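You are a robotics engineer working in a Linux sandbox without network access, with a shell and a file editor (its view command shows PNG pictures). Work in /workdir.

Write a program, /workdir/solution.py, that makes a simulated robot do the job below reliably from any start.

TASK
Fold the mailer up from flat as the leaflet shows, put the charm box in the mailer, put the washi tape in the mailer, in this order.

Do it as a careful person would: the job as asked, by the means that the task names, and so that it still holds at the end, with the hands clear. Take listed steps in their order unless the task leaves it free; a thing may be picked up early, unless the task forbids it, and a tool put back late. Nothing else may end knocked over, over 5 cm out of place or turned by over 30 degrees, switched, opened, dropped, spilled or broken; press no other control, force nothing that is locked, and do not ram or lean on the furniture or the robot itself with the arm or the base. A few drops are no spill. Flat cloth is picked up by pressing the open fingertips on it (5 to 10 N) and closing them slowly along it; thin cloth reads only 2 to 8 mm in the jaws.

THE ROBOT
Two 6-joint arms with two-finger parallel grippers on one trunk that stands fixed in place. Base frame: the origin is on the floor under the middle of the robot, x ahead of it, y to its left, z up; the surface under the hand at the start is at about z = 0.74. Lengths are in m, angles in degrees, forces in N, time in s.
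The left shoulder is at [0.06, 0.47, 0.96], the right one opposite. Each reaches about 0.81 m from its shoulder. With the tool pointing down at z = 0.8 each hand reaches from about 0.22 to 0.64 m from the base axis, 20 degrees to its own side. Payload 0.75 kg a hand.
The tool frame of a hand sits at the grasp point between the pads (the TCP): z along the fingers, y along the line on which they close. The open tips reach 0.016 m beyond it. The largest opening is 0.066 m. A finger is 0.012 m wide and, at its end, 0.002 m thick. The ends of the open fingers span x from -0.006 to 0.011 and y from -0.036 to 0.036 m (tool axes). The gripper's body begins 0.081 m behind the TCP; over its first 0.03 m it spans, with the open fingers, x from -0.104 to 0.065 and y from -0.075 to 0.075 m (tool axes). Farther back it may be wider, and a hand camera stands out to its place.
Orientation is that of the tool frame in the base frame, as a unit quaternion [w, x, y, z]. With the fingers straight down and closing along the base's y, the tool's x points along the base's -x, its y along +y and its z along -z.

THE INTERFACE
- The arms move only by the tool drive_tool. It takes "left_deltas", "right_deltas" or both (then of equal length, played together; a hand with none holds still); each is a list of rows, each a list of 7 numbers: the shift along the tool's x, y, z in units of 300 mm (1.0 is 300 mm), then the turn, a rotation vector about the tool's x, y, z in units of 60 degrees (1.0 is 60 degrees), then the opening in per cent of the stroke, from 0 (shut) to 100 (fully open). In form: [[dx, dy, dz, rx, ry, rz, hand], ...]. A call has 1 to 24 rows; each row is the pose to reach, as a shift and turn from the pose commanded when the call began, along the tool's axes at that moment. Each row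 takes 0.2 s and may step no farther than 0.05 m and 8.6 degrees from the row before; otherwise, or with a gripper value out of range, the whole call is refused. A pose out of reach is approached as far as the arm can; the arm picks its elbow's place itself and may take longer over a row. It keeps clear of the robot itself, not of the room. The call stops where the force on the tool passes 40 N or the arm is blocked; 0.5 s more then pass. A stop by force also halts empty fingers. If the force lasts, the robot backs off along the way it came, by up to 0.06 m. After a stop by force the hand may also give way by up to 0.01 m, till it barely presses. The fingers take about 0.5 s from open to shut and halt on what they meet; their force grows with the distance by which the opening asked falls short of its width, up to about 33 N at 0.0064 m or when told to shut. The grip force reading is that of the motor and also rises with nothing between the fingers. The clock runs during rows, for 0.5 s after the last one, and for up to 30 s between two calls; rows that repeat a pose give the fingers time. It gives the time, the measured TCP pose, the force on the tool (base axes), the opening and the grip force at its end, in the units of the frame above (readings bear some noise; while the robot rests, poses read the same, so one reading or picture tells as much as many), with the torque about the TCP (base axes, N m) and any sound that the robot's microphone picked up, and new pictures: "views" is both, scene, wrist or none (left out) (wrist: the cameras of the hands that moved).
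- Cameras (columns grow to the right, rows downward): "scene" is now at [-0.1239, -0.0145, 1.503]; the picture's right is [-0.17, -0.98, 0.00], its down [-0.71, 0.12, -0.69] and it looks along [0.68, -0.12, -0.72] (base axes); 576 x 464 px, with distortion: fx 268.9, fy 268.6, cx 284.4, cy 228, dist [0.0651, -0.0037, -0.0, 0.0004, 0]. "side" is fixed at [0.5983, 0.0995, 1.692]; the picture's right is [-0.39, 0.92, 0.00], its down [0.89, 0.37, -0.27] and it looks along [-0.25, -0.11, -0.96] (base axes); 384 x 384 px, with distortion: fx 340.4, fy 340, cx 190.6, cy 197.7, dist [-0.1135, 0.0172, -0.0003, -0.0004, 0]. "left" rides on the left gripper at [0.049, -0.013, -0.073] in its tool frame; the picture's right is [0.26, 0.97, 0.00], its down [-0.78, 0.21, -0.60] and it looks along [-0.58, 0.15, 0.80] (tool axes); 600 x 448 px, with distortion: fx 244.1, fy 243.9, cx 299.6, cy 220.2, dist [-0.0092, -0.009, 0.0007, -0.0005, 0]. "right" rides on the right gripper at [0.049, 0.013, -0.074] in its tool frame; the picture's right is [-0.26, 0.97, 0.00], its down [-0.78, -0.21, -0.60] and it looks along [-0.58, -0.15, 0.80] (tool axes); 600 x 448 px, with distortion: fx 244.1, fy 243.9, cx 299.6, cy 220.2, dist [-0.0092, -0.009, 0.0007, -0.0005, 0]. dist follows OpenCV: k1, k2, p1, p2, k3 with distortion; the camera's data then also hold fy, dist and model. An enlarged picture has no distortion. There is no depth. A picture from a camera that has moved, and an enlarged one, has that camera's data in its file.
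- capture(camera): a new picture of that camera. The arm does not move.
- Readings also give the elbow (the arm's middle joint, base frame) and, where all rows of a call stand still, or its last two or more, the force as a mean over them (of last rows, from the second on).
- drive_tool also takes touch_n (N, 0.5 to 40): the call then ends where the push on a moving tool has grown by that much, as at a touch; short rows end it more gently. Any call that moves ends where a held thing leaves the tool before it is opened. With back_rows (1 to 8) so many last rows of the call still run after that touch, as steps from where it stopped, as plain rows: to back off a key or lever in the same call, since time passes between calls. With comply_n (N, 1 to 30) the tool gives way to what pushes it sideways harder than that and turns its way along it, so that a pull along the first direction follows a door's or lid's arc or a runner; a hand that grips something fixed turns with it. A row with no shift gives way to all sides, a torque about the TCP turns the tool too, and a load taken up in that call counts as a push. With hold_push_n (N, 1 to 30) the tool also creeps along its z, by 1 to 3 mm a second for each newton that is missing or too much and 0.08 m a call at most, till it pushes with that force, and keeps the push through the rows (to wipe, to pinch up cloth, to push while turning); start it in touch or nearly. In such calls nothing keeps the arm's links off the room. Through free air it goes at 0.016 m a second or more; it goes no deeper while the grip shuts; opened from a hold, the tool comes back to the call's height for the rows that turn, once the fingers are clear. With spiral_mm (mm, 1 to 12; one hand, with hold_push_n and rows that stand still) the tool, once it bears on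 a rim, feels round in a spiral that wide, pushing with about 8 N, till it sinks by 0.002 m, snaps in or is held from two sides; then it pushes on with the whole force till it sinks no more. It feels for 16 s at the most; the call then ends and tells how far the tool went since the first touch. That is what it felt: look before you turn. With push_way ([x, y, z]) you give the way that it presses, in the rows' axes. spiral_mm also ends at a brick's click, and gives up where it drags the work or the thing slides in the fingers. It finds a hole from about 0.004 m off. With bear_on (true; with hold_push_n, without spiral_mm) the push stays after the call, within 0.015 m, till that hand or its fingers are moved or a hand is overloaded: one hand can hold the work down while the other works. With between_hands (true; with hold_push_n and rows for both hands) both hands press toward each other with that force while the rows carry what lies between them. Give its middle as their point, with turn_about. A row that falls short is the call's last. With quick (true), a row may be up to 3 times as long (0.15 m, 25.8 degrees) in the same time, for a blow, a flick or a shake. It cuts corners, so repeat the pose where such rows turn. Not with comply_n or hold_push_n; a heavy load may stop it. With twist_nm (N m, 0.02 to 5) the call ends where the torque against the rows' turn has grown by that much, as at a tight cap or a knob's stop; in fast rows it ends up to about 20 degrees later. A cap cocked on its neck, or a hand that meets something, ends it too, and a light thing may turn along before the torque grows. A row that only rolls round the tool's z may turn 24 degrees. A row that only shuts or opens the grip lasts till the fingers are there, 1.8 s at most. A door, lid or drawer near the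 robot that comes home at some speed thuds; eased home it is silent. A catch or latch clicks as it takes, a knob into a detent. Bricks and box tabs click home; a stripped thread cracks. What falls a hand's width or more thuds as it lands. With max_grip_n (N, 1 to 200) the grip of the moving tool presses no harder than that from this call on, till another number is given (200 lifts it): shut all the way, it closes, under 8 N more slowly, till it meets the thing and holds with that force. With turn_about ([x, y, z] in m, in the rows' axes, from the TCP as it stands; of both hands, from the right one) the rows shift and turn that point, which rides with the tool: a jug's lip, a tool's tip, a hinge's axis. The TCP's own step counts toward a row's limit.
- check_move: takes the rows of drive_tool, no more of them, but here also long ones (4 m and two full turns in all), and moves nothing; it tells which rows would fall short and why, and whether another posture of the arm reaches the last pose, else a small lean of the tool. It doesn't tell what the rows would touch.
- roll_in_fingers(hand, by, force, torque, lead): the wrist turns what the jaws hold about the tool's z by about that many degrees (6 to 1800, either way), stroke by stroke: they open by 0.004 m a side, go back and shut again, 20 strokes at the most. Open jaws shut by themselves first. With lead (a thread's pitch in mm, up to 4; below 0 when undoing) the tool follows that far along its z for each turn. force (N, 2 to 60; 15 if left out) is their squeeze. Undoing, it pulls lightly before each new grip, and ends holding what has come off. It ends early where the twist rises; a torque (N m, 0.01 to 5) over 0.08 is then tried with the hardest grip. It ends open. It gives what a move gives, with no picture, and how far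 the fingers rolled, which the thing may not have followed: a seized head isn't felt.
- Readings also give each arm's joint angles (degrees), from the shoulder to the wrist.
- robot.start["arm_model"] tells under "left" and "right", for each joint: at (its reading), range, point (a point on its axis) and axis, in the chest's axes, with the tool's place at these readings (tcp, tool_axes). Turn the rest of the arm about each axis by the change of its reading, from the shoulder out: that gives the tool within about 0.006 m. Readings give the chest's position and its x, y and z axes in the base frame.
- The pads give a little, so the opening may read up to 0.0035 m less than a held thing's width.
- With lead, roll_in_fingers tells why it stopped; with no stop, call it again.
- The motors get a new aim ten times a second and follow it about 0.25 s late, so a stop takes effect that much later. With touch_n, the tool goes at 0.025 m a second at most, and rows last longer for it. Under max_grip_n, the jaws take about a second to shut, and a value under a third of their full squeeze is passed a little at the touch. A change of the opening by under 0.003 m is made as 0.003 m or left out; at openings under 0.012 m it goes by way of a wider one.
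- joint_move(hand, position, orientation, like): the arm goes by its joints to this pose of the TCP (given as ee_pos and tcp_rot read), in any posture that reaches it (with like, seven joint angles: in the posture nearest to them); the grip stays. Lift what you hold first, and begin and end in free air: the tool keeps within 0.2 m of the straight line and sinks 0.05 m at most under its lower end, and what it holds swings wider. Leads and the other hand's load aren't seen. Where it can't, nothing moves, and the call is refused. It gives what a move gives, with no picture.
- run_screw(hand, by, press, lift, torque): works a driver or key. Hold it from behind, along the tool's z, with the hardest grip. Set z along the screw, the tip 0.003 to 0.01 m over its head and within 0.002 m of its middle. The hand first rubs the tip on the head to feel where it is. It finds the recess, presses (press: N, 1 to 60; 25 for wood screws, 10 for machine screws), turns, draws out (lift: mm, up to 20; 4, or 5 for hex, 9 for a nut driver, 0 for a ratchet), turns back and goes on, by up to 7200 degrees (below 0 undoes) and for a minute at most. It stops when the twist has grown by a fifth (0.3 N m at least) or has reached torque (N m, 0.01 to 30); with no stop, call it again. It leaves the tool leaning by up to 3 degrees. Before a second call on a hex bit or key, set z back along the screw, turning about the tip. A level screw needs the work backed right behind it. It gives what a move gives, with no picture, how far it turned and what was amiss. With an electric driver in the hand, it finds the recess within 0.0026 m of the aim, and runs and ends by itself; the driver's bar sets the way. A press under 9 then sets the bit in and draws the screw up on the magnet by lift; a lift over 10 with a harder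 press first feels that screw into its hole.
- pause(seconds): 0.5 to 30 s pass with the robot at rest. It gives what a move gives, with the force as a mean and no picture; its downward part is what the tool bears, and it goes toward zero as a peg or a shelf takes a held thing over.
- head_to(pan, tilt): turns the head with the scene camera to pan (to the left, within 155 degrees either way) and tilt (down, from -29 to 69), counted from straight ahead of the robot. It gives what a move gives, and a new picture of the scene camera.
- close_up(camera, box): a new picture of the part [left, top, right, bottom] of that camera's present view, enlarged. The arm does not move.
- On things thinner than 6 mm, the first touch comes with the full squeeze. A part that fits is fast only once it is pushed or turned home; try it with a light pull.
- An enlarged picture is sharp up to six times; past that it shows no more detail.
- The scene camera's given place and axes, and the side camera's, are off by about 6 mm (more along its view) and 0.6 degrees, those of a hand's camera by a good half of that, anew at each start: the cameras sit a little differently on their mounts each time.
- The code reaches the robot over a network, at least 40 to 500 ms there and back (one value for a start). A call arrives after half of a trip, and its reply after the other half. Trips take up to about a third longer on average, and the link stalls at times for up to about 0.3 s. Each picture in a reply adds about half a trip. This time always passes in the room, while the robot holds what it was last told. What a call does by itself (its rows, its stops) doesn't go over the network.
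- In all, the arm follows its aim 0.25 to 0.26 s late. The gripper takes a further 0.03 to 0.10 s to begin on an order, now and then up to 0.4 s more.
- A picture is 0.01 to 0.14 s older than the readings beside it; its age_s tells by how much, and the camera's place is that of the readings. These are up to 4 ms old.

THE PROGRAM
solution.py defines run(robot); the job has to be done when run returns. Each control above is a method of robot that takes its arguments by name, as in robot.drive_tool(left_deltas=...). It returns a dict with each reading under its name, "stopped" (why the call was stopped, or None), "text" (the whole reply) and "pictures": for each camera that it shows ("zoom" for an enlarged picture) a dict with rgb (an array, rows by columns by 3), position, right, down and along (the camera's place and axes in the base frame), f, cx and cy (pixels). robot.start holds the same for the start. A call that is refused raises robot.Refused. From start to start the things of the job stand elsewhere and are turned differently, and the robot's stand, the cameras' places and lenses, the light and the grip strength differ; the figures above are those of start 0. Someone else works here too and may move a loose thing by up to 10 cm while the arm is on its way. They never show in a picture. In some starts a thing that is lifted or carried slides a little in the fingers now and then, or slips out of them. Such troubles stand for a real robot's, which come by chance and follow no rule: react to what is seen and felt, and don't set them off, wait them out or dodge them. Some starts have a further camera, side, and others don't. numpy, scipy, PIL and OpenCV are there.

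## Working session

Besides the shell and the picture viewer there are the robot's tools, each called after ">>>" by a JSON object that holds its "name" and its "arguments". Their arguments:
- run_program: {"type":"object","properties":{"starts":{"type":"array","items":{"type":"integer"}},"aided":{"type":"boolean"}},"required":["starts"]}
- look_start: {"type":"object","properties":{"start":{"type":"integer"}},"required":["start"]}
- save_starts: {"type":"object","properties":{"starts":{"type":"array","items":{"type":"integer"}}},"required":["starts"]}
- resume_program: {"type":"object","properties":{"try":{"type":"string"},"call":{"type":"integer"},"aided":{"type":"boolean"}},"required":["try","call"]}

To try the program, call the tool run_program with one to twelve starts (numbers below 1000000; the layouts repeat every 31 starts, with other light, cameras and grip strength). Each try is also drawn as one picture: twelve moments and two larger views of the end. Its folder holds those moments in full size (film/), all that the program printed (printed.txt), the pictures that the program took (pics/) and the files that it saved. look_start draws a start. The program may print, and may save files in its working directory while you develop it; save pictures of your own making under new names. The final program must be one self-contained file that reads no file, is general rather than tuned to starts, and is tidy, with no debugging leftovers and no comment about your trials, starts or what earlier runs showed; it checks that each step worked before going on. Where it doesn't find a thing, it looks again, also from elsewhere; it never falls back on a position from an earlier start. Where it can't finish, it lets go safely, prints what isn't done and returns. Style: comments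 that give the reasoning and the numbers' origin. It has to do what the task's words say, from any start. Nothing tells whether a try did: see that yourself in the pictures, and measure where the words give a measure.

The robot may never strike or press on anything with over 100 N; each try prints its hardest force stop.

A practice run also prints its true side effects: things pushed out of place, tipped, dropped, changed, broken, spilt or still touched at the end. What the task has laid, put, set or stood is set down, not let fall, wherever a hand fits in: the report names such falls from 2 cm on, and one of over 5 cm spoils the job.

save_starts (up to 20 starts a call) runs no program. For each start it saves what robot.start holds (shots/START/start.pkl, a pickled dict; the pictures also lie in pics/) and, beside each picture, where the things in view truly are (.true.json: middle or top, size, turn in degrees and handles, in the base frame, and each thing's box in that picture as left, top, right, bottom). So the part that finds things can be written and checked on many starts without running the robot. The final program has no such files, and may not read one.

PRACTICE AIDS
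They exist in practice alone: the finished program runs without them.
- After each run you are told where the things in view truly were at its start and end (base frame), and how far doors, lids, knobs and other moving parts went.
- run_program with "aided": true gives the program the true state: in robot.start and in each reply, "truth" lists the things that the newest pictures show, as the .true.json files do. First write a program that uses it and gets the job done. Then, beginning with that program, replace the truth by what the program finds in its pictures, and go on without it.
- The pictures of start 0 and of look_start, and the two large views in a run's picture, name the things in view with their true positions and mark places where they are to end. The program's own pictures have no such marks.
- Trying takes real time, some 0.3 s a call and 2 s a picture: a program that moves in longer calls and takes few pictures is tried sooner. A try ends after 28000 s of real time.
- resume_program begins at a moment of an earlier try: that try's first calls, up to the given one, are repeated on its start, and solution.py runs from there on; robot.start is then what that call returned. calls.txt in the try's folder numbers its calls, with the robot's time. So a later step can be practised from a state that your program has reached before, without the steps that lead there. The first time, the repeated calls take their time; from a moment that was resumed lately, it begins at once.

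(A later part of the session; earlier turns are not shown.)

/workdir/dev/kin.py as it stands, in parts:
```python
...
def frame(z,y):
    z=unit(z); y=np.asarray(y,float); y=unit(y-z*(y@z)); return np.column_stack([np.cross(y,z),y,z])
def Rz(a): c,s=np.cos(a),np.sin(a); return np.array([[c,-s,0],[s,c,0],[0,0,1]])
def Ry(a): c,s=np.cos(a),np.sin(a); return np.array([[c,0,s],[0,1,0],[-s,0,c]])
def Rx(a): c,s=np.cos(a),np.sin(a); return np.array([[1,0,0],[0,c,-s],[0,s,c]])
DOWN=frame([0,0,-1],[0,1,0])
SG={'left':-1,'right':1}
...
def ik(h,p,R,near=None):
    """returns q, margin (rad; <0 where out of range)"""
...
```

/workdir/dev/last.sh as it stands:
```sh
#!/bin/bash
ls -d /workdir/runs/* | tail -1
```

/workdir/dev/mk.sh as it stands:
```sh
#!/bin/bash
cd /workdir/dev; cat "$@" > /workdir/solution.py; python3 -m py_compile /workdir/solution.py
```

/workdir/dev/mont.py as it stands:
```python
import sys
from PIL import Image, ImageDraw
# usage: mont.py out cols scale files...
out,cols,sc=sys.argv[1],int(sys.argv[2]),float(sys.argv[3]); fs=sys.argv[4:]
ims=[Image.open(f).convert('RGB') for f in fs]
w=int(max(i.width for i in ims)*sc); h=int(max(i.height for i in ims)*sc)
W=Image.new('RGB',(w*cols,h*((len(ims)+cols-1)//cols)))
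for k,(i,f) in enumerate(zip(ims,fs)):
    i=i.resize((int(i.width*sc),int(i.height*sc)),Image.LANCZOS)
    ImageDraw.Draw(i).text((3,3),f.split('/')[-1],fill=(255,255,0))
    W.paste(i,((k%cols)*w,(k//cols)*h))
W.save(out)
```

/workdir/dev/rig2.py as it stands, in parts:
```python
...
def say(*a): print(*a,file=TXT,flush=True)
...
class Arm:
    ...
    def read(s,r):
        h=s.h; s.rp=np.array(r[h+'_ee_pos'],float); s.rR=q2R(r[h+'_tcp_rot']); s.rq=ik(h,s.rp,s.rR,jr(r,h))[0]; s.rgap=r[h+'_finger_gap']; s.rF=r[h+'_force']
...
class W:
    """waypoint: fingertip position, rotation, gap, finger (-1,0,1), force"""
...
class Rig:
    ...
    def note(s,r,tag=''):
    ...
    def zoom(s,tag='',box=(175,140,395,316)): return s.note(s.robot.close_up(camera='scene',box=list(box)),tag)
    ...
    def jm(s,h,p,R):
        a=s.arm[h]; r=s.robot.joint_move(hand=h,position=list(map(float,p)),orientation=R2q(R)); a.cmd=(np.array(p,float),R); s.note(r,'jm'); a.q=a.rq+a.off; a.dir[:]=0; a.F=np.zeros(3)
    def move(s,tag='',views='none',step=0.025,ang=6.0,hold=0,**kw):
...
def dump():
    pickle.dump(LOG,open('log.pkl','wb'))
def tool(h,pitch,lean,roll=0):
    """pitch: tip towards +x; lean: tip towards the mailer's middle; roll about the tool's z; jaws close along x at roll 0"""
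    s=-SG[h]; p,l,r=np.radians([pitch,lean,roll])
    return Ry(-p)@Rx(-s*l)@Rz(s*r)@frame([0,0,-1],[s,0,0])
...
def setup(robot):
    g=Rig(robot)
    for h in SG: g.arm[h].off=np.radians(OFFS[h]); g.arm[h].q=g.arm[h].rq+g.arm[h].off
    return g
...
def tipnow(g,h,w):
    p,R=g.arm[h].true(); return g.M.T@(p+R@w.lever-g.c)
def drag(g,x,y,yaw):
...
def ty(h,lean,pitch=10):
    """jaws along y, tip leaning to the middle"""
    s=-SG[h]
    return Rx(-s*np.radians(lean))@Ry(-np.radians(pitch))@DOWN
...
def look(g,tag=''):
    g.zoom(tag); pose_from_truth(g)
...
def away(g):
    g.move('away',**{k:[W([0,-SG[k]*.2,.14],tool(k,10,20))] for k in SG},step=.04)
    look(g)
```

```bash
cd /workdir; tail -26 $(dev/last.sh)/log.txt | cut -c1-150
```

```text
#14 above r t=24.4 tip=[-136   -9   30] err=[1 1 0] rot=0.6 F=[-1.7, -3.9, 2.3] gap=66.1/0 q1=31 q4=19 
#15 down l t=26.7 tip=[82 17  6] err=[-2 -3  3] rot=1.9 F=[1.2, -3.9, 19.3] gap=0.0/23 q1=49 q4=35 
#15 down r t=26.7 tip=[-136  -10    1] err=[1 0 1] rot=0.3 F=[-2.1, -6.0, 8.9] gap=66.1/0 q1=35 q4=16 
#16 push l t=28.8 tip=[83 20  6] err=[-1  0  3] rot=1.7 F=[5.3, 0.4, 17.2] gap=0.0/23 q1=49 q4=36 
#16 push r t=28.8 tip=[-125   -7    1] err=[3 3 1] rot=2.0 F=[-13.2, -8.0, 8.8] gap=66.1/1 q1=36 q4=16 
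#17 lift r t=31.0 tip=[-122   -8   32] err=[ 3  2 -2] rot=1.7 F=[-5.3, 1.8, -2.7] gap=66.1/1 q1=31 q4=16 
   #18  truth [0.427, 0.02, 0.751] -70.0 8 BW=8 FW=3 LOW=1 ROW=1
ST 10 8.2 3.3 edge 31.2 [-122.2   -8.1   31.6] [-5.3, 1.8, -2.7] [5.7, 0.1, 16.7]
#19 lift r t=33.0 tip=[-119   -8   47] err=[3 2 0] rot=1.8 F=[-4.0, 2.1, -2.2] gap=66.1/0 q1=29 q4=17 
   #20  truth [0.427, 0.02, 0.755] -70.0 12 BW=12 FW=5 LOW=2 ROW=1
ST 14 11.9 4.9 edge 45.2 [-119.4   -7.9   47. ] [-4.0, 2.1, -2.2] [6.2, 0.5, 18.2]
#21 lift r t=35.0 tip=[-104  -20   66] err=[ 12 -10   0] rot=1.4 F=[0.8, -1.2, -3.0] gap=66.1/0 q1=27 q4=17 
   #22  truth [0.426, 0.02, 0.742] -70.0 0 
ST 20 0.1 -0.3 edge 0.0 [-104.2  -19.8   66.1] [0.8, -1.2, -3.0] [5.3, 1.4, 19.7]
#23 lift r t=37.3 tip=[-90 -20  91] err=[ 15 -10   0] rot=1.7 F=[1.0, -1.0, -2.8] gap=66.1/0 q1=25 q4=19 
   #24  truth [0.426, 0.02, 0.742] -70.0 0 
ST 28 0.1 -0.3 edge 0.0 [-90.2 -19.7  91.4] [1.0, -1.0, -2.8] [5.6, 1.2, 18.8]
#25 lift r t=39.6 tip=[-80 -21 112] err=[ 11 -11  -2] rot=1.8 F=[0.4, -0.3, -4.1] gap=66.1/0 q1=23 q4=20 
   #26  truth [0.425, 0.02, 0.742] -70.0 0 
ST 36 0.1 -0.3 edge 0.0 [-79.7 -21.2 111.9] [0.4, -0.3, -4.1] [4.6, 1.2, 19.7]
#27 lift r t=41.9 tip=[-64 -24 129] err=[  9 -14  -6] rot=1.6 F=[-0.5, -0.2, -2.8] gap=66.1/0 q1=23 q4=21 
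   #28  truth [0.425, 0.02, 0.742] -70.0 0 
ST 44 0.1 -0.3 edge 0.0 [-64.3 -24.1 129.1] [-0.5, -0.2, -2.8] [5.4, 0.5, 18.1]
   #29 rel truth [0.425, 0.02, 0.742] -70.0 0 
#29 rel l t=44.1 tip=[83 21  6] err=[-1  1  3] rot=2.4 F=[-2.5, 1.6, 24.0] gap=0.0/22 q1=49 q4=36 
#29 rel r t=44.1 tip=[-113   -9  106] err=[2 1 1] rot=0.3 F=[3.3, 5.9, -2.5] gap=66.1/0 q1=22 q4=20 
```

```bash
cd /workdir/dev; cat > e15.py <<'EOF'
cs=lambda a:np.array([np.cos(np.radians(a)),np.sin(np.radians(a))])
def ang(g,n): return g.truth.get('mailer '+n,{}).get('now',np.nan)
cat=lambda *a:{h:sum((x[h] for x in a),[]) for h in a[0]}
def ears(g,side,N=6,lean=15,sets=((2,4,6),(9,12,15),(18,21,24),(28,32),(36,40))):
    say('TRIAL',side,N,lean)
    nm='back' if side>0 else 'front'
    def P(a,d=0,z=0,N=0,Fz=0):
        c,s=cs(a); L=.0602+d
        return {h:[W([side*.093,-SG[h]*(.1048+L*c),z+L*s],ty(h,lean,0),STROKE,-SG[h],(0,N*c*SG[h],-Fz-N*s*.5))] for h in SG}
    g.move('above',**P(0,.009,.04),step=.04)
    g.move('down',**cat(P(0,.009,.008),P(0,.009),P(0,.009,Fz=1)),step=.012)
    g.move('push',**cat(P(0,Fz=1),P(0,N=N+1.4,Fz=2)),step=.005,views='both')
    for A in sets:
        ws=cat(*[P(0,N=N)]*(A[0]<3),*[P(a,N=N) for a in A])
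        last={h:ws[h][-1] for h in SG}
        r=g.move('lift',**ws,step=.01)
        g.zoom()
        w=ang(g,nm+' wall'); e=[ang(g,f'{h} {nm} ear') for h in SG]
        say('ST',A[-1],'wall',w,'ears',e,'tilt',g.truth['mailer']['tilt'],[np.round(tipnow(g,h,last[h])*1000) for h in SG],r['left_force'],r['right_force'])
    g.move('rel',**cat(P(36,N=1),P(30,.012),P(30,.012,.04)),step=.015)
    look(g)
    say('END',[ang(g,f'{h} {nm} ear') for h in SG])
def run(robot):
    g=setup(robot)
    g.note(robot.head_to(pan=0,tilt=55))
    for h in SG: g.jm(h,[0.40,-0.26*SG[h],.90],tool(h,10,20))
    look(g)
    drag(g,.40,0.02,np.radians(15))
    away(g)
    ears(g,1,6,15)
    ears(g,-1,4,15)
    dump()
EOF
./mk.sh kin.py rig2.py e15.py
```

```text
(no output)
```

>>> {"name": "run_program", "arguments": {"starts": [2], "aided": true}}

```text
start 2: the program ran to its end; ended at 62 s after 43 calls; force stops 0; side effects: none; picture: runs/022_start2/film.png
truly, at the start (base frame, m): mailer middle [0.482, -0.019, 0.741], turned -91.0 degrees; charm box middle [0.616, 0.357, 0.753], turned 58.0 degrees; mailer inside top [0.486, -0.019, 0.743], turned -91.0 degrees; washi tape middle [0.471, -0.331, 0.75], turned 118.0 degrees; mailer right front ear middle [0.382, -0.151, 0.741], turned to 0.0 degrees (shut 90.0, open 0.0); mailer right outer wall middle [0.479, -0.159, 0.741], turned to 0.0 degrees (shut 90.0, open 0.0); mailer right wall top middle [0.478, -0.193, 0.741], turned to 0.0 degrees (shut 90.0, open 0.0); mailer front wall middle [0.384, -0.016, 0.741], turned to 0.0 degrees (shut 90.0, open 0.0); mailer right inner wall middle [0.477, -0.228, 0.741], turned to 0.0 degrees (shut 90.0, open 0.0); mailer right back ear middle [0.576, -0.156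, 0.741], turned to 0.0 degrees (shut 90.0, open 0.0); sequin pot middle [0.58, -0.33, 0.759], turned -90.0 degrees; mailer left front ear middle [0.389, 0.119, 0.741], turned to 0.0 degrees (shut 90.0, open 0.0); mailer back wall middle [0.581, -0.021, 0.741], turned to 0.0 degrees (shut 90.0, open 0.0)
truly, at the end (base frame, m): mailer middle [0.427, 0.008, 0.742], turned -79.0 degrees; charm box middle [0.616, 0.357, 0.753], turned 58.0 degrees; mailer inside top [0.431, 0.009, 0.743], turned -79.0 degrees; washi tape middle [0.471, -0.331, 0.75], turned 118.0 degrees; mailer right front ear middle [0.358, -0.142, 0.75], turned to 17.2 degrees (shut 90.0, open 0.0); mailer left front ear middle [0.306, 0.12, 0.75], turned to 17.4 degrees (shut 90.0, open 0.0); mailer left outer wall middle [0.399, 0.145, 0.742], turned to 0.0 degrees (shut 90.0, open 0.0); mailer right outer wall middle [0.454, -0.129, 0.742], turned to 0.0 degrees (shut 90.0, open 0.0); mailer left wall top middle [0.392, 0.179, 0.742], turned to 0.2 degrees (shut 90.0, open 0.0); mailer right wall top middle [0.461, -0.164, 0.742], turned to 0.3 degrees (shut 90.0, open 0.0); mailer left inner wall middle [0.386, 0.213, 0.742], turned to -0.0 degrees (shut 90.0, open 0.0); mailer right inner wall middle [0.468, -0.197, 0.742], turned to -0.0 degrees (shut 90.0, open 0.0); mailer front wall middle [0.33, -0.011, 0.742], turned to -0.0 degrees (shut 90.0, open 0.0); mailer left back ear middle [0.495, 0.158, 0.751], turned to 18.4 degrees (shut 90.0, open 0.0); mailer right back ear middle [0.548, -0.103, 0.752], turned to 21.4 degrees (shut 90.0, open 0.0); mailer back wall middle [0.523, 0.027, 0.741], turned to 0.0 degrees (shut 90.0, open 0.0)
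truly, parts that move: mailer right front ear turns from 90 (shut) to 0 (open) degrees: 0 at the start, 0 to 41.7 on the way, 17.2 at the end; mailer right outer wall turns from 90 (shut) to 0 (open) degrees: 0 at the start, 0 to 0 on the way, 0 at the end; mailer right wall top turns from 90 (shut) to 0 (open) degrees: 0 at the start, 0 to 0.3 on the way, 0.3 at the end; mailer front wall turns from 90 (shut) to 0 (open) degrees: 0 at the start, 0 to 0.1 on the way, -0 at the end; mailer right inner wall turns from 90 (shut) to 0 (open) degrees: 0 at the start, 0 to 0 on the way, -0 at the end; mailer right back ear turns from 90 (shut) to 0 (open) degrees: 0 at the start, 0 to 48.7 on the way, 21.4 at the end; mailer left front ear turns from 90 (shut) to 0 (open) degrees: 0 at the start, -0.1 to 42.4 on the way, 17.4 at the end; mailer back wall turns from 90 (shut) to 0 (open) degrees: 0 at the start, 0 to 0 on the way, 0 at the end
```

```bash
cd /workdir; grep -E "TRIAL|^ST|END|UNRE|^mailer|push" $(dev/last.sh)/log.txt | sed 's/array//g' | cut -c1-190
```

```text
mailer [ 0.4824 -0.0186  0.74  ] -1.334673757856629
mailer [0.4218 0.012  0.74  ] 9.544789994463777
mailer [0.4219 0.012  0.74  ] 9.538339782118115
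TRIAL 1 6 15
   #16 push truth [0.423, 0.012, 0.742] -80.0 0 RBE=1
#16 push l t=29.2 tip=[ 95 166  -1] err=[ 2  1 -1] rot=2.1 F=[-5.0, 12.9, 1.6] gap=66.1/0 q1=44 q4=48 
#16 push r t=29.2 tip=[  96 -167    0] err=[ 3 -2  0] rot=3.1 F=[2.0, -9.3, 1.2] gap=66.1/0 q1=61 q4=64 
ST 6 wall -0.0 ears [4.0, 8.9] tilt 0 [([ 97., 165.,   3.]), ([  99., -168.,    9.])] [0.0, 8.1, -3.6] [10.7, -3.1, -2.2]
ST 15 wall -0.0 ears [16.7, 14.7] tilt 0 [([ 97., 162.,  16.]), ([  98., -167.,   15.])] [-2.1, 8.4, -1.7] [0.0, -8.1, -1.5]
ST 24 wall -0.0 ears [24.5, 27.4] tilt 0 [([ 97., 160.,  25.]), ([  98., -163.,   26.])] [-0.8, 6.6, -1.5] [0.7, -6.7, -0.9]
ST 32 wall 0.0 ears [33.9, 35.6] tilt 0 [([ 97., 155.,  33.]), ([  98., -158.,   35.])] [-0.7, 5.9, -1.2] [2.8, -6.4, -0.9]
ST 40 wall 0.0 ears [43.6, 48.7] tilt 0 [([ 96., 148.,  42.]), ([  97., -148.,   46.])] [-1.5, 5.0, -0.3] [-4.8, -8.7, 3.2]
mailer [0.4229 0.0096 0.74  ] 10.087683817906935
END [18.4, 21.4]
TRIAL -1 4 15
   #31 push truth [0.425, 0.006, 0.742] -79.0 0 LBE=18 RBE=21
#31 push l t=48.4 tip=[-92 165  -1] err=[ 1  0 -1] rot=0.9 F=[-5.4, 15.0, 6.3] gap=66.1/0 q1=28 q4=28 
#31 push r t=48.4 tip=[ -92 -171   -1] err=[ 1 -6 -1] rot=1.6 F=[-2.9, -13.3, 9.3] gap=66.1/0 q1=32 q4=34 
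ST 6 wall 0.0 ears [4.9, 4.5] tilt 0 [([-92., 166.,   4.]), ([ -92., -170.,    4.])] [-0.9, 7.3, -3.9] [1.9, -8.8, -3.9]
ST 15 wall -0.0 ears [13.5, 13.7] tilt 0 [([-92., 165.,  13.]), ([ -90., -168.,   14.])] [-1.5, 7.6, -3.9] [0.7, -8.5, -2.9]
ST 24 wall -0.0 ears [24.3, 23.8] tilt 0 [([-91., 161.,  23.]), ([ -90., -165.,   24.])] [-2.4, 8.0, -1.6] [0.7, -8.9, -1.1]
ST 32 wall -0.0 ears [32.8, 32.4] tilt 0 [([-91., 157.,  32.]), ([ -90., -161.,   33.])] [-2.0, 8.9, 0.7] [-0.3, -8.0, -0.9]
ST 40 wall -0.0 ears [42.4, 41.7] tilt 0 [([-90., 150.,  39.]), ([ -89., -155.,   41.])] [-2.7, 6.2, -0.3] [-1.7, -7.6, 0.6]
mailer [0.4268 0.008  0.74  ] 11.211407820153784
END [17.4, 17.2]
```

```bash
cd /workdir/dev; cat > reach.py <<'EOF'
from kin import *
def tool(h,pitch,lean,roll=0):
    s=-SG[h]; p,l,r=np.radians([pitch,lean,roll])
    return Ry(-p)@Rx(-s*l)@Rz(s*r)@frame([0,0,-1],[s,0,0])
def ty(h,lean,pitch=10):
    s=-SG[h]
    return Rx(-s*np.radians(lean))@Ry(-np.radians(pitch))@DOWN
def q(h,c,yaw,tip,R,fy=0):
    M=Rz(np.radians(yaw)); R=M@R; p=np.array([*c,.74])+M@tip-R@[0,fy,.016]
    qq,m=ik(h,p,R); return '%4.0f/%3.0f'%(np.degrees(qq[1]),np.degrees(qq[2]))
if __name__=='__main__':
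  for c,yaw in [((.415,.0),0),((.415,.03),10),((.415,.0),20),((.415,.03),20),((.40,.03),20),((.415,.06),15),((.43,.03),20),((.415,.03),30)]:
    print(c,yaw,'earL',q('left',c,yaw,[.093,.17,0],ty('left',15,10),.033),'earR',q('right',c,yaw,[.093,-.17,0],ty('right',15,10),-.033),
      'hook',q('right',c,yaw,[.093,-.17,0.004],ty('right',45,15),-.02),
      'fork',*[q('left',c,yaw,[.135,u,.012],tool('left',p,l),.033) for u,p,l in((.04,-30,30),(.04,-30,40),(.04,-20,30),(.04,-40,40),(.06,-30,45))],
      'front',q('right',c,yaw,[-.135,-.03,.012],tool('right',40,15),.033))
EOF
python3 reach.py
```

```text
(0.415, 0.0) 0 earL   45/ 82 earR   45/ 82 hook   42/101 fork   81/ 11   83/ 11   81/ 11   84/ 11   76/ 29 front   35/108
(0.415, 0.03) 10 earL   37/ 96 earR   54/ 63 hook   50/ 82 fork   68/ 40   62/ 55   59/ 55   70/ 41   58/ 65 front   34/110
(0.415, 0.0) 20 earL   36/100 earR   58/ 54 hook   57/ 67 fork   59/ 57   55/ 69   54/ 66   60/ 61   52/ 79 front   29/122
(0.415, 0.03) 20 earL   34/104 earR   63/ 44 hook   59/ 63 fork   56/ 63   53/ 74   51/ 72   58/ 66   50/ 83 front   31/116
(0.4, 0.03) 20 earL   32/108 earR   59/ 51 hook   56/ 68 fork   54/ 69   51/ 79   49/ 77   56/ 71   48/ 87 front   31/117
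(0.415, 0.06) 15 earL   33/105 earR   63/ 44 hook   56/ 68 fork   58/ 59   55/ 70   52/ 70   61/ 60   52/ 78 front   36/106
(0.43, 0.03) 20 earL   35/101 earR   68/ 34 hook   62/ 56 fork   59/ 57   55/ 69   53/ 67   61/ 60   52/ 78 front   32/114
(0.415, 0.03) 30 earL   31/111 earR   79/ 11 hook   75/ 29 fork   48/ 79   46/ 89   45/ 85   50/ 83   44/ 97 front   30/119
```

```bash
cd /workdir/dev; cat > s1.py <<'EOF'
cs=lambda a:np.array([np.cos(np.radians(a)),np.sin(np.radians(a))])
def ang(g,n): return g.truth.get('mailer '+n,{}).get('now',np.nan)
cat=lambda *a:{h:sum((x[h] for x in a),[]) for h in a[0]}
def ears(g,side=1,N=5,lean=15,top=44):
    def P(a,d=0,z=0,N=0,Fz=0):
        c,s=cs(a); L=.0602+d
        return {h:[W([side*.093,-SG[h]*(.1048+L*c),z+L*s],ty(h,lean,5),STROKE,-SG[h],(0,N*c*SG[h],-Fz-N*s*.5))] for h in SG}
    g.move('above',**P(0,.009,.04),step=.04)
    g.move('down',**cat(P(0,.009,.008),P(0,.009),P(0,.009,Fz=1)),step=.012)
    g.move('push',**cat(P(0,Fz=1),P(0,N=N+1.4,Fz=2)),step=.005)
    g.move('lift',**cat(*[P(a,N=N) for a in (0,2,4,6,9,12,15,18,21,24,28,32,36,40,top)]),step=.01,hold=3)
    g.zoom()
    g.move('rel',**cat(P(top,N=1),P(top-5,.012),P(top-5,.012,.03)),step=.015)
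    look(g)
L=.0615
def fork(g,h,side,y0,lean,p0,ze,D=.025):
    R=lambda a:tool(h,-side*(90-a),lean); fing=int(np.sign(R(90)[0,1]*side))
    P=lambda d,z,a,gap,cg=None:W([side*(.0665+d),y0,z],R(a),gap,fing,cgap=cg)
    a0=90-p0
    e=np.array([L,ze])-D*cs(a0-4); fin=(L-D)*cs(a0)+[.0015,.001]
    g0=D*np.tan(np.radians(a0-10))+.004
    enter=[P(L+.012,.07,a0,STROKE),P(L+.012,e[1],a0,STROKE),P(*e,a0,STROKE)]
    trap=[P(*e,a0,g0)]
    way=[P(*(e+(fin-e)*k),a0,max(.003,g0*(1-k)),g0*(1-k)) for k in (.25,.5,.75,1)]
    A=lambda a,gap=.003,cg=0,up=0:P(*((L-D+up)*cs(a)+.0015*np.array([cs(a)[1],-cs(a)[0]])+[0,.0015]),a,gap,cg)
    return enter,trap,way,A
def backwall(g):
    K=lambda u,z:W([.093,-u,z],ty('right',45,15),.04,-1)
    enter,trap,way,A=fork(g,'left',1,.03,35,30,.036)
    g.move('hook',right=[K(.18,.05),K(.18,.005),K(.143,.005)],left=[enter[0]]*3,step=.02,views='wrist')
    g.move('hooklift',right=[K(.140,.036)],step=.015,views='both')
    g.move('enter',left=enter[1:],step=.012,views='both')
    g.move('trap',left=trap*2,right=[K(.142,.02),K(.19,.02)],step=.015,views='both')
    g.move('close',left=way,right=[K(.2,.03),K(.2,.06),K(.2,.09),K(.2,.1)],step=.03,hold=2,views='both')
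    for a in (75,90,105,115):
        g.move('fold',left=[A(a)],ang=5,views='both')
    g.move('back',left=[A(95)],ang=5)
    g.move('open',left=[A(95,.025,.025)],hold=2,views='both')
    g.move('up',left=[A(95,.025,.025,.06)],views='both')
EOF
cat > e16.py <<'EOF'
def run(robot):
    g=setup(robot)
    g.note(robot.head_to(pan=0,tilt=55))
    for h in SG: g.jm(h,[0.40,-0.26*SG[h],.90],tool(h,10,20))
    look(g)
    drag(g,.39,0.015,np.radians(24))
    away(g)
    ears(g)
    backwall(g)
    dump()
EOF
./mk.sh kin.py rig2.py s1.py e16.py
```

```text
(no output)
```

>>> {"name": "run_program", "arguments": {"starts": [2], "aided": true}}

```text
start 2: the program ran to its end; ended at 66 s after 32 calls; force stops 0; side effects: none; picture: runs/023_start2/film.png
truly, at the start (base frame, m): mailer middle [0.482, -0.019, 0.741], turned -91.0 degrees; charm box middle [0.616, 0.357, 0.753], turned 58.0 degrees; mailer inside top [0.486, -0.019, 0.743], turned -91.0 degrees; washi tape middle [0.471, -0.331, 0.75], turned 118.0 degrees; mailer right front ear middle [0.382, -0.151, 0.741], turned to 0.0 degrees (shut 90.0, open 0.0); mailer right outer wall middle [0.479, -0.159, 0.741], turned to 0.0 degrees (shut 90.0, open 0.0); mailer right wall top middle [0.478, -0.193, 0.741], turned to 0.0 degrees (shut 90.0, open 0.0); mailer front wall middle [0.384, -0.016, 0.741], turned to 0.0 degrees (shut 90.0, open 0.0); mailer right inner wall middle [0.477, -0.228, 0.741], turned to 0.0 degrees (shut 90.0, open 0.0); mailer right back ear middle [0.576, -0.156, 0.741], turned to 0.0 degrees (shut 90.0, open 0.0); sequin pot middle [0.58, -0.33, 0.759], turned -90.0 degrees; mailer left front ear middle [0.389, 0.119, 0.741], turned to 0.0 degrees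 (shut 90.0, open 0.0); mailer back wall middle [0.581, -0.021, 0.741], turned to 0.0 degrees (shut 90.0, open 0.0)
truly, at the end (base frame, m): mailer middle [0.389, 0.001, 0.742], turned -67.0 degrees; charm box middle [0.616, 0.357, 0.753], turned 58.0 degrees; mailer inside top [0.392, 0.003, 0.743], turned -67.0 degrees; washi tape middle [0.471, -0.331, 0.75], turned 118.0 degrees; mailer right back ear middle [0.529, -0.083, 0.754], turned to 24.3 degrees (shut 90.0, open 0.0); mailer back wall middle [0.479, 0.04, 0.742], turned to 0.1 degrees (shut 90.0, open 0.0); mailer left back ear middle [0.426, 0.161, 0.752], turned to 19.8 degrees (shut 90.0, open 0.0); mailer right inner wall middle [0.471, -0.191, 0.742], turned to -0.0 degrees (shut 90.0, open 0.0); mailer right wall top middle [0.457, -0.16, 0.742], turned to 0.4 degrees (shut 90.0, open 0.0); mailer right outer wall middle [0.443, -0.128, 0.742], turned to -0.1 degrees (shut 90.0, open 0.0); mailer left outer wall middle [0.334, 0.13, 0.742], turned to 0.2 degrees (shut 90.0, open 0.0); leaflet middle [0.75, -0.058, 0.873], turned -101.0 degrees; mailer left wall top middle [0.32, 0.162, 0.742], turned to 0.2 degrees (shut 90.0, open 0.0); sequin pot middle [0.58, -0.33, 0.759], turned -90.0 degrees; mailer front wall middle [0.298, -0.037, 0.742], turned to 0.1 degrees (shut 90.0, open 0.0); mailer left inner wall middle [0.307, 0.194, 0.742], turned to -0.0 degrees (shut 90.0, open 0.0)
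truly, parts that move: mailer right front ear turns from 90 (shut) to 0 (open) degrees: 0 at the start, 0 to 0 on the way, 0 at the end; mailer right outer wall turns from 90 (shut) to 0 (open) degrees: 0 at the start, -0.1 to 0 on the way, -0.1 at the end; mailer right wall top turns from 90 (shut) to 0 (open) degrees: 0 at the start, 0 to 0.4 on the way, 0.4 at the end; mailer front wall turns from 90 (shut) to 0 (open) degrees: 0 at the start, 0 to 0.1 on the way, 0.1 at the end; mailer right inner wall turns from 90 (shut) to 0 (open) degrees: 0 at the start, 0 to 0 on the way, -0 at the end; mailer right back ear turns from 90 (shut) to 0 (open) degrees: 0 at the start, -0.1 to 50.5 on the way, 24.3 at the end; mailer left front ear turns from 90 (shut) to 0 (open) degrees: 0 at the start, 0 to 0.3 on the way, 0.3 at the end; mailer back wall turns from 90 (shut) to 0 (open) degrees: 0 at the start, 0 to 0.1 on the way, 0.1 at the end
```

```bash
cd /workdir; tail -38 $(dev/last.sh)/log.txt | cut -c1-150
```

```text
#15 down l t=28.3 tip=[ 93 175   0] err=[0 1 0] rot=0.2 F=[-0.2, -0.3, 7.0] gap=66.1/0 q1=36 q4=34 
#15 down r t=28.3 tip=[  94 -175    0] err=[ 1 -1  0] rot=0.2 F=[3.2, 1.5, 5.9] gap=65.7/0 q1=63 q4=63 
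#16 push l t=30.0 tip=[ 95 167   0] err=[2 2 0] rot=1.4 F=[-8.5, 13.3, 10.4] gap=66.1/1 q1=37 q4=35 
#16 push r t=30.0 tip=[  95 -167    0] err=[ 2 -2  0] rot=2.8 F=[5.0, -7.4, 3.7] gap=66.1/1 q1=64 q4=64 
#17 lift l t=34.5 tip=[ 96 147  43] err=[ 3 -1  2] rot=1.4 F=[-2.0, 4.7, -1.6] gap=66.1/0 q1=34 q4=41 
#17 lift r t=34.5 tip=[  96 -147   49] err=[3 1 7] rot=2.3 F=[-5.1, -9.0, 2.6] gap=66.1/0 q1=61 q4=69 
   #18  truth [0.417, 0.012, 0.741] -72.0 0 LBE=45 RBE=50
#19 rel l t=36.8 tip=[ 95 162  77] err=[2 1 1] rot=0.2 F=[0.6, -0.1, -2.3] gap=66.1/0 q1=29 q4=45 
#19 rel r t=36.8 tip=[  94 -161   72] err=[ 1  0 -4] rot=0.4 F=[0.8, 1.0, -3.9] gap=65.7/0 q1=59 q4=73 
   #20  truth [0.417, 0.012, 0.741] -72.0 0 LBE=20 RBE=23
mailer [0.4167 0.0121 0.74  ] 18.05744823825034
   #21 hook truth [0.416, 0.013, 0.741] -72.0 0 LBE=20 RBE=24
#21 hook l t=42.1 tip=[140  30  70] err=[0 0 0] rot=0.5 F=[-8.7, 4.1, 1.5] gap=66.1/0 q1=54 q4=72 
#21 hook r t=42.1 tip=[  92 -141    6] err=[-1  2  1] rot=0.1 F=[-7.5, -3.4, 2.9] gap=39.9/0 q1=55 q4=45 
   #22 hooklift truth [0.417, 0.014, 0.75] -71.0 3 LBE=20 RBE=30
#22 hooklift r t=43.9 tip=[  91 -141   34] err=[-2 -1 -2] rot=0.4 F=[7.7, 3.1, -4.3] gap=39.9/1 q1=52 q4=47 
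   #23 enter truth [0.404, 0.007, 0.749] -69.0 4 LBE=20 RBE=29
#23 enter l t=46.8 tip=[116  31  14] err=[ 2  1 -1] rot=0.1 F=[8.5, -4.1, -3.6] gap=66.1/0 q1=56 q4=64 
   #24 trap truth [0.389, 0.001, 0.742] -67.0 0 LBE=20 RBE=24
#24 trap l t=49.3 tip=[112  31  16] err=[-2  1  1] rot=0.2 F=[-8.6, 3.2, 1.8] gap=33.8/0 q1=58 q4=65 
#24 trap r t=49.3 tip=[  92 -191   18] err=[-1 -1 -2] rot=0.3 F=[7.9, 2.8, -3.3] gap=39.9/0 q1=53 q4=50 
   #25 close truth [0.389, 0.001, 0.742] -67.0 0 LBE=20 RBE=24
#25 close l t=52.0 tip=[87 31 31] err=[ 1  1 -2] rot=0.1 F=[8.6, -4.3, -4.2] gap=0.0/23 q1=56 q4=64 
#25 close r t=52.0 tip=[  92 -199   98] err=[-1  1 -2] rot=0.1 F=[-0.6, 0.6, -2.7] gap=39.9/0 q1=44 q4=55 
   #26 fold truth [0.389, 0.001, 0.742] -67.0 0 LBE=20 RBE=24
#26 fold l t=54.0 tip=[77 31 35] err=[-1  1 -1] rot=0.5 F=[8.4, -4.3, -4.0] gap=0.0/22 q1=47 q4=48 
   #27 fold truth [0.389, 0.001, 0.742] -67.0 0 LBE=20 RBE=24
#27 fold l t=56.0 tip=[67 31 36] err=[-1  1 -2] rot=0.2 F=[7.1, -4.2, -4.0] gap=0.0/23 q1=41 q4=30 
   #28 fold truth [0.389, 0.001, 0.742] -67.0 0 LBE=20 RBE=24
#28 fold l t=57.9 tip=[58 30 35] err=[ 0  0 -2] rot=0.2 F=[5.0, -3.6, -4.4] gap=0.0/22 q1=38 q4=12 
   #29 fold truth [0.389, 0.001, 0.742] -67.0 0 LBE=20 RBE=24
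    ["left hand out of reach, approached as far as the arm can: row 2 (row 2: the arm can't take that pose from this posture; short by 0.006 m and 6.0
#29 fold l t=59.7 tip=[55 29 34] err=[ 3 -1 -2] rot=4.3 F=[4.5, -3.8, -3.9] gap=0.0/23 q1=38 q4=5 
#30 back l t=61.9 tip=[66 22 59] err=[ 1 -8 21] rot=2.6 F=[-4.9, 4.0, 2.2] gap=0.0/23 q1=38 q4=23 
   #31 open truth [0.389, 0.001, 0.742] -67.0 0 LBE=20 RBE=24
#31 open l t=63.4 tip=[64 22 59] err=[-1 -8 21] rot=2.4 F=[5.3, -2.5, -4.4] gap=25.1/0 q1=37 q4=22 
   #32 up truth [0.389, 0.001, 0.742] -67.0 0 LBE=20 RBE=24
#32 up l t=65.3 tip=[ 60  23 119] err=[ 0 -7 22] rot=2.7 F=[-0.2, 0.8, -3.8] gap=25.1/0 q1=29 q4=28 
```

```bash
cd /workdir; P=runs/023_start2/pics; ls $P | grep png | tail -32 | tr '\n' ' '; grep short runs/023_start2/log.txt
```

```text
000_scene.png 000_side.png 001_scene.png 005_zoom.png 014_zoom.png 016_zoom.png 023_zoom.png 025_zoom.png 026_left.png 026_right.png 028_right.png 028_scene.png 029_left.png 029_scene.png 030_left.png 030_right.png 030_scene.png 031_left.png 031_right.png 031_scene.png 032_left.png 032_scene.png 033_left.png 033_scene.png 034_left.png 034_scene.png 035_left.png 035_scene.png 037_left.png 037_scene.png 038_left.png 038_scene.png     ["left hand out of reach, approached as far as the arm can: row 2 (row 2: the arm can't take that pose from this posture; short by 0.006 m and 6.0 degrees)"]
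```

```bash
cd /workdir; P=runs/023_start2/pics; python3 dev/mont.py /tmp/m.png 3 0.8 $P/026_left.png $P/026_right.png $P/028_right.png $P/029_left.png $P/029_scene.png $P/030_left.png
```

```text
(no output)
```

View /tmp/m.png

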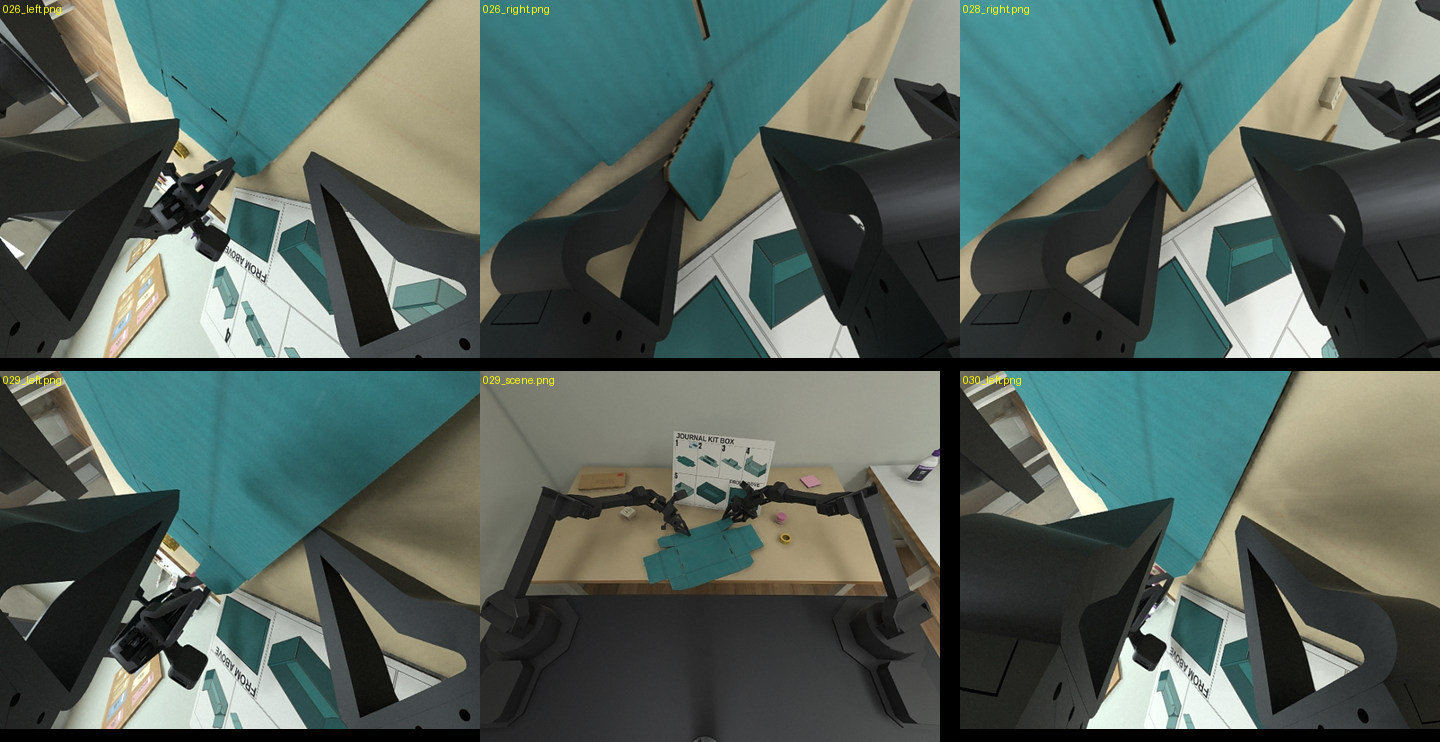

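```bash
cd /workdir/dev; cat > /tmp/r.py <<'EOF'
import sys; sys.path.insert(0,'/workdir/dev')
from reach import *
cs=lambda a:np.array([np.cos(np.radians(a)),np.sin(np.radians(a))])
def qq(h,c,yaw,tip,R,fy=0):
    M=Rz(np.radians(yaw)); R=M@R; p=np.array([*c,.74])+M@tip-R@[0,fy,.016]
    return np.degrees(ik(h,p,R)[0])
c=(.41,.01)
for yaw in (10,18):
  for u,lean in((.03,35),(.03,25),(.05,20),(.05,10)):
    s='%d %.2f %d entry %3.0f/%3.0f |'%(yaw,u,lean,*qq('left',c,yaw,[.14,u,.012],tool('left',-30,lean),.033)[[1,4]])
    for a in (60,90,105,115,125):
        q=qq('left',c,yaw,[.0665+.036*cs(a)[0],u,.036*cs(a)[1]],tool('left',a-90,lean)); s+=' %3.0f/%3.0f/%4.0f'%tuple(q[[1,4,3]])
    print(s)
  for u,lean in((-.03,15),(-.03,0),(-.03,-10),(-.03,30)):
    s='%d %.2f %d entry %3.0f/%3.0f |'%(yaw,u,lean,*qq('right',c,yaw,[-.14,u,.012],tool('right',40,lean),.033)[[1,4]])
    for a in (50,70,90,105,115,125):
        q=qq('right',c,yaw,[-.0665-.036*cs(a)[0],u,.036*cs(a)[1]],tool('right',90-a,lean)); s+=' %3.0f/%3.0f/%4.0f'%tuple(q[[1,4,3]])
    print(s)
EOF
python3 /tmp/r.py
```

```text
10 0.03 35 entry  69/ 76 |  62/ 70/  48  44/ 34/  45  40/ 14/  47  39/  2/ 102  39/ 13/-147
10 0.03 25 entry  81/ 93 |  70/ 84/  38  46/ 42/  24  41/ 23/   7  39/ 14/ -27  40/ 16/ -80
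10 0.05 20 entry  80/ 97 |  70/ 88/  35  45/ 45/  18  39/ 28/  -1  38/ 20/ -30  39/ 20/ -71
10 0.05 10 entry  79/104 |  79/104/  28  49/ 58/   7  43/ 42/ -11  41/ 35/ -30  42/ 34/ -53
10 -0.03 15 entry  32/ 25 |  34/ 23/ -96  33/ 22/ -13  40/ 47/  15  49/ 68/  23  58/ 82/  27  72/100/  32
10 -0.03 0 entry  36/ 41 |  38/ 39/ -64  38/ 43/ -24  46/ 64/   0  58/ 85/  10  73/105/  16  80/116/  23
10 -0.03 -10 entry  41/ 54 |  43/ 53/ -54  44/ 58/ -26  52/ 77/  -7  68/100/   3  78/116/  10  80/122/  16
10 -0.03 30 entry  31/ 24 |  33/ 22/-161  32/ 10/  66  37/ 37/  42  45/ 56/  40  52/ 69/  41  61/ 82/  43
18 0.03 35 entry  59/ 64 |  55/ 60/  53  41/ 26/  46  38/  8/  32  38/  5/-103  39/ 18/-122
18 0.03 25 entry  65/ 76 |  60/ 71/  41  43/ 36/  22  39/ 22/  -5  39/ 18/ -42  40/ 23/ -76
18 0.05 20 entry  65/ 80 |  59/ 75/  37  42/ 40/  16  38/ 27/ -10  38/ 24/ -39  39/ 27/ -68
18 0.05 10 entry  79/101 |  69/ 91/  29  46/ 54/   6  42/ 43/ -14  41/ 39/ -32  42/ 40/ -51
18 -0.03 15 entry  29/ 19 |  32/ 17/-118  32/ 20/  -0  40/ 50/  17  51/ 73/  21  62/ 89/  25  81/111/  30
18 -0.03 0 entry  33/ 33 |  35/ 32/ -73  36/ 38/ -23  45/ 63/   0  59/ 87/   8  78/112/  14  80/119/  19
18 -0.03 -10 entry  37/ 45 |  39/ 45/ -61  41/ 52/ -28  51/ 74/  -8  67/100/   1  78/117/   6  80/123/  11
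18 -0.03 30 entry  30/ 24 |  33/ 23/ 172  32/ 17/  67  39/ 43/  41  48/ 64/  38  56/ 77/  38  67/ 92/  40
```

```bash
cd /workdir/dev; python3 - <<'EOF'
s=open('s1.py').read()
i=s.index('def backwall')
s=s[:i]+'''def backwall(g):
    K=lambda u,z:W([.093,-u,z],ty('right',45,15),.04,-1)
    enter,trap,way,A=fork(g,'left',1,.035,24,30,.036)
    g.move('hook',right=[K(.18,.05),K(.18,.005),K(.140,.005)],left=[enter[0]]*3,step=.02)
    g.move('hooklift',right=[K(.136,.036),K(.128,.07)],step=.015,views='both')
    g.move('enter',left=enter[1:],step=.012,views='both')
    g.move('trap',left=trap*2,right=[K(.136,.035),K(.19,.03)],step=.015,views='both')
    g.move('close',left=way,right=[K(.2,.03),K(.2,.06),K(.2,.09),K(.2,.1)],step=.03,hold=2,views='both')
    for a in (75,90,105,112):
        g.move('fold',left=[A(a)],ang=5,views='both')
    g.move('back',left=[A(92)],ang=5)
    g.move('open',left=[A(92,.025,.025)],hold=2,views='both')
    g.move('up',left=[A(92,.025,.025,.06)],views='both')
'''
open('s1.py','w').write(s)
EOF
./mk.sh kin.py rig2.py s1.py e16.py
```

```text
(no output)
```

>>> {"name": "run_program", "arguments": {"starts": [2], "aided": true}}

```text
start 2: the program ran to its end; ended at 65 s after 32 calls; force stops 0; side effects: none; picture: runs/024_start2/film.png
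truly, at the start (base frame, m): mailer middle [0.482, -0.019, 0.741], turned -91.0 degrees; charm box middle [0.616, 0.357, 0.753], turned 58.0 degrees; mailer inside top [0.486, -0.019, 0.743], turned -91.0 degrees; washi tape middle [0.471, -0.331, 0.75], turned 118.0 degrees; mailer right front ear middle [0.382, -0.151, 0.741], turned to 0.0 degrees (shut 90.0, open 0.0); mailer right outer wall middle [0.479, -0.159, 0.741], turned to 0.0 degrees (shut 90.0, open 0.0); mailer right wall top middle [0.478, -0.193, 0.741], turned to 0.0 degrees (shut 90.0, open 0.0); mailer front wall middle [0.384, -0.016, 0.741], turned to 0.0 degrees (shut 90.0, open 0.0); mailer right inner wall middle [0.477, -0.228, 0.741], turned to 0.0 degrees (shut 90.0, open 0.0); mailer right back ear middle [0.576, -0.156, 0.741], turned to 0.0 degrees (shut 90.0, open 0.0); sequin pot middle [0.58, -0.33, 0.759], turned -90.0 degrees; mailer left front ear middle [0.389, 0.119, 0.741], turned to 0.0 degrees (shut 90.0, open 0.0); mailer back wall middle [0.581, -0.021, 0.741], turned to 0.0 degrees (shut 90.0, open 0.0)
truly, at the end (base frame, m): mailer middle [0.38, 0.004, 0.742], turned -68.0 degrees; charm box middle [0.616, 0.357, 0.753], turned 58.0 degrees; mailer inside top [0.384, 0.005, 0.743], turned -68.0 degrees; washi tape middle [0.471, -0.331, 0.75], turned 118.0 degrees; mailer right back ear middle [0.5, -0.091, 0.773], turned to 22.9 degrees (shut 90.0, open 0.0); mailer back wall middle [0.46, 0.036, 0.767], turned to 52.8 degrees (shut 90.0, open 0.0); mailer right inner wall middle [0.458, -0.19, 0.742], turned to 0.0 degrees (shut 90.0, open 0.0); mailer right wall top middle [0.445, -0.158, 0.742], turned to 0.4 degrees (shut 90.0, open 0.0); mailer left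 back ear middle [0.402, 0.156, 0.772], turned to 19.8 degrees (shut 90.0, open 0.0); mailer right outer wall middle [0.432, -0.126, 0.741], turned to -0.0 degrees (shut 90.0, open 0.0); mailer left outer wall middle [0.328, 0.134, 0.742], turned to -0.0 degrees (shut 90.0, open 0.0); sequin pot middle [0.58, -0.33, 0.759], turned -90.0 degrees; leaflet middle [0.75, -0.058, 0.873], turned -101.0 degrees; mailer left wall top middle [0.315, 0.166, 0.742], turned to 0.9 degrees (shut 90.0, open 0.0); mailer front wall middle [0.289, -0.033, 0.742], turned to 1.2 degrees (shut 90.0, open 0.0); mailer right front ear middle [0.341, -0.157, 0.742], turned to 0.2 degrees (shut 90.0, open 0.0)
truly, parts that move: mailer right front ear turns from 90 (shut) to 0 (open) degrees: 0 at the start, 0 to 0.2 on the way, 0.2 at the end; mailer right outer wall turns from 90 (shut) to 0 (open) degrees: 0 at the start, -3.2 to 0 on the way, -0 at the end; mailer right wall top turns from 90 (shut) to 0 (open) degrees: 0 at the start, 0 to 0.4 on the way, 0.4 at the end; mailer front wall turns from 90 (shut) to 0 (open) degrees: 0 at the start, 0 to 4.8 on the way, 1.2 at the end; mailer right inner wall turns from 90 (shut) to 0 (open) degrees: 0 at the start, 0 to 0 on the way, 0 at the end; mailer right back ear turns from 90 (shut) to 0 (open) degrees: 0 at the start, 0 to 48.9 on the way, 22.9 at the end; mailer left front ear turns from 90 (shut) to 0 (open) degrees: 0 at the start, 0 to 0.6 on the way, 0.6 at the end; mailer back wall turns from 90 (shut) to 0 (open) degrees: 0 at the start, 0 to 101.2 on the way, 52.8 at the end
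```

```bash
cd /workdir; tail -28 $(dev/last.sh)/log.txt | cut -c1-150
```

```text
#19 rel r t=36.4 tip=[  95 -162   72] err=[ 2 -1 -3] rot=0.4 F=[-0.2, -1.1, -2.1] gap=65.7/0 q1=58 q4=72 
   #20  truth [0.415, 0.009, 0.741] -72.0 0 LBE=20 RBE=22
mailer [0.4154 0.0091 0.74  ] 18.046432623458898
#21 hook l t=41.9 tip=[139  34  71] err=[-1 -1  1] rot=0.3 F=[-9.8, 4.6, 0.9] gap=66.1/0 q1=61 q4=85 
#21 hook r t=41.9 tip=[  93 -138    7] err=[0 2 2] rot=0.1 F=[-6.8, -3.7, 2.3] gap=39.9/0 q1=55 q4=46 
   #22 hooklift truth [0.414, 0.019, 0.768] -69.0 11 LBE=20 RBE=30
#22 hooklift r t=44.0 tip=[  92 -129   69] err=[-1 -1 -1] rot=0.3 F=[0.6, -0.6, -3.5] gap=39.9/0 q1=48 q4=48 
   #23 enter truth [0.414, 0.02, 0.768] -69.0 11 LBE=20 RBE=30
#23 enter l t=46.9 tip=[115  36  14] err=[ 1  1 -1] rot=0.1 F=[10.4, -5.7, -2.9] gap=66.1/0 q1=61 q4=76 
   #24 trap truth [0.418, 0.02, 0.759] -69.0 9 BW=11 FW=3 LBE=20 RBE=23
#24 trap l t=49.4 tip=[110  35  17] err=[-4  0  2] rot=0.2 F=[0.8, 0.7, 0.5] gap=33.8/4 q1=64 q4=77 stopped in row 4 (left hand): the held thing left 
#24 trap r t=49.4 tip=[  93 -139   36] err=[ 0 51  6] rot=0.2 F=[1.1, 1.4, 0.2] gap=39.9/0 q1=52 q4=47 stopped in row 4 (left hand): the held thing le
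   #25 close truth [0.418, 0.02, 0.757] -69.0 9 BW=20 FW=5 LBE=20 RBE=23
#25 close l t=51.9 tip=[98 34 28] err=[11 -1 -5] rot=0.4 F=[0.1, 0.8, 1.6] gap=24.7/6 q1=64 q4=78 stopped in row 3 (left hand): the held thing left th
#25 close r t=51.9 tip=[  99 -196   45] err=[  6   4 -55] rot=1.8 F=[0.9, 0.4, 0.7] gap=39.9/0 q1=50 q4=51 stopped in row 3 (left hand): the held thin
   #26 fold truth [0.418, 0.017, 0.761] -72.0 9 BW=64 FW=4 LBE=20 RBE=23
#26 fold l t=54.1 tip=[80 29 51] err=[ 3 -6 14] rot=1.8 F=[7.6, -4.7, -1.4] gap=2.3/29 q1=49 q4=58 
   #27 fold truth [0.415, 0.015, 0.761] -72.0 10 BW=79 FW=3 LBE=20 RBE=23
#27 fold l t=56.0 tip=[71 30 53] err=[ 3 -5 15] rot=1.8 F=[7.0, -4.8, -2.3] gap=2.3/29 q1=42 q4=40 
   #28 fold truth [0.415, 0.012, 0.76] -71.0 9 BW=94 FW=4 LBE=20 RBE=23
#28 fold l t=57.8 tip=[63 28 51] err=[ 4 -7 14] rot=1.7 F=[6.4, -5.1, -1.5] gap=1.9/30 q1=38 q4=27 
   #29 fold truth [0.414, 0.013, 0.76] -71.0 9 BW=101 FW=3 LBE=20 LIW=2 LOW=-2 LWT=2 RBE=23 ROW=-3
#29 fold l t=59.5 tip=[59 29 50] err=[ 5 -6 14] rot=1.8 F=[3.2, -4.6, -1.8] gap=2.3/29 q1=38 q4=23 
#30 back l t=61.5 tip=[69 30 52] err=[ 2 -5 14] rot=1.8 F=[-5.6, 4.6, 1.5] gap=1.9/28 q1=41 q4=38 
   #31 open truth [0.38, 0.004, 0.742] -68.0 0 BW=55 FW=1 LBE=20 LIW=1 LWT=1 RBE=23
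#31 open l t=63.0 tip=[69 30 51] err=[ 2 -5 13] rot=1.6 F=[5.6, -4.1, -2.7] gap=25.1/0 q1=40 q4=37 
   #32 up truth [0.38, 0.004, 0.742] -68.0 0 BW=53 FW=1 LBE=20 LWT=1 RBE=23
#32 up l t=64.9 tip=[ 67  32 113] err=[ 2 -3 15] rot=1.8 F=[0.2, 1.2, -2.8] gap=25.1/0 q1=34 q4=44 
```

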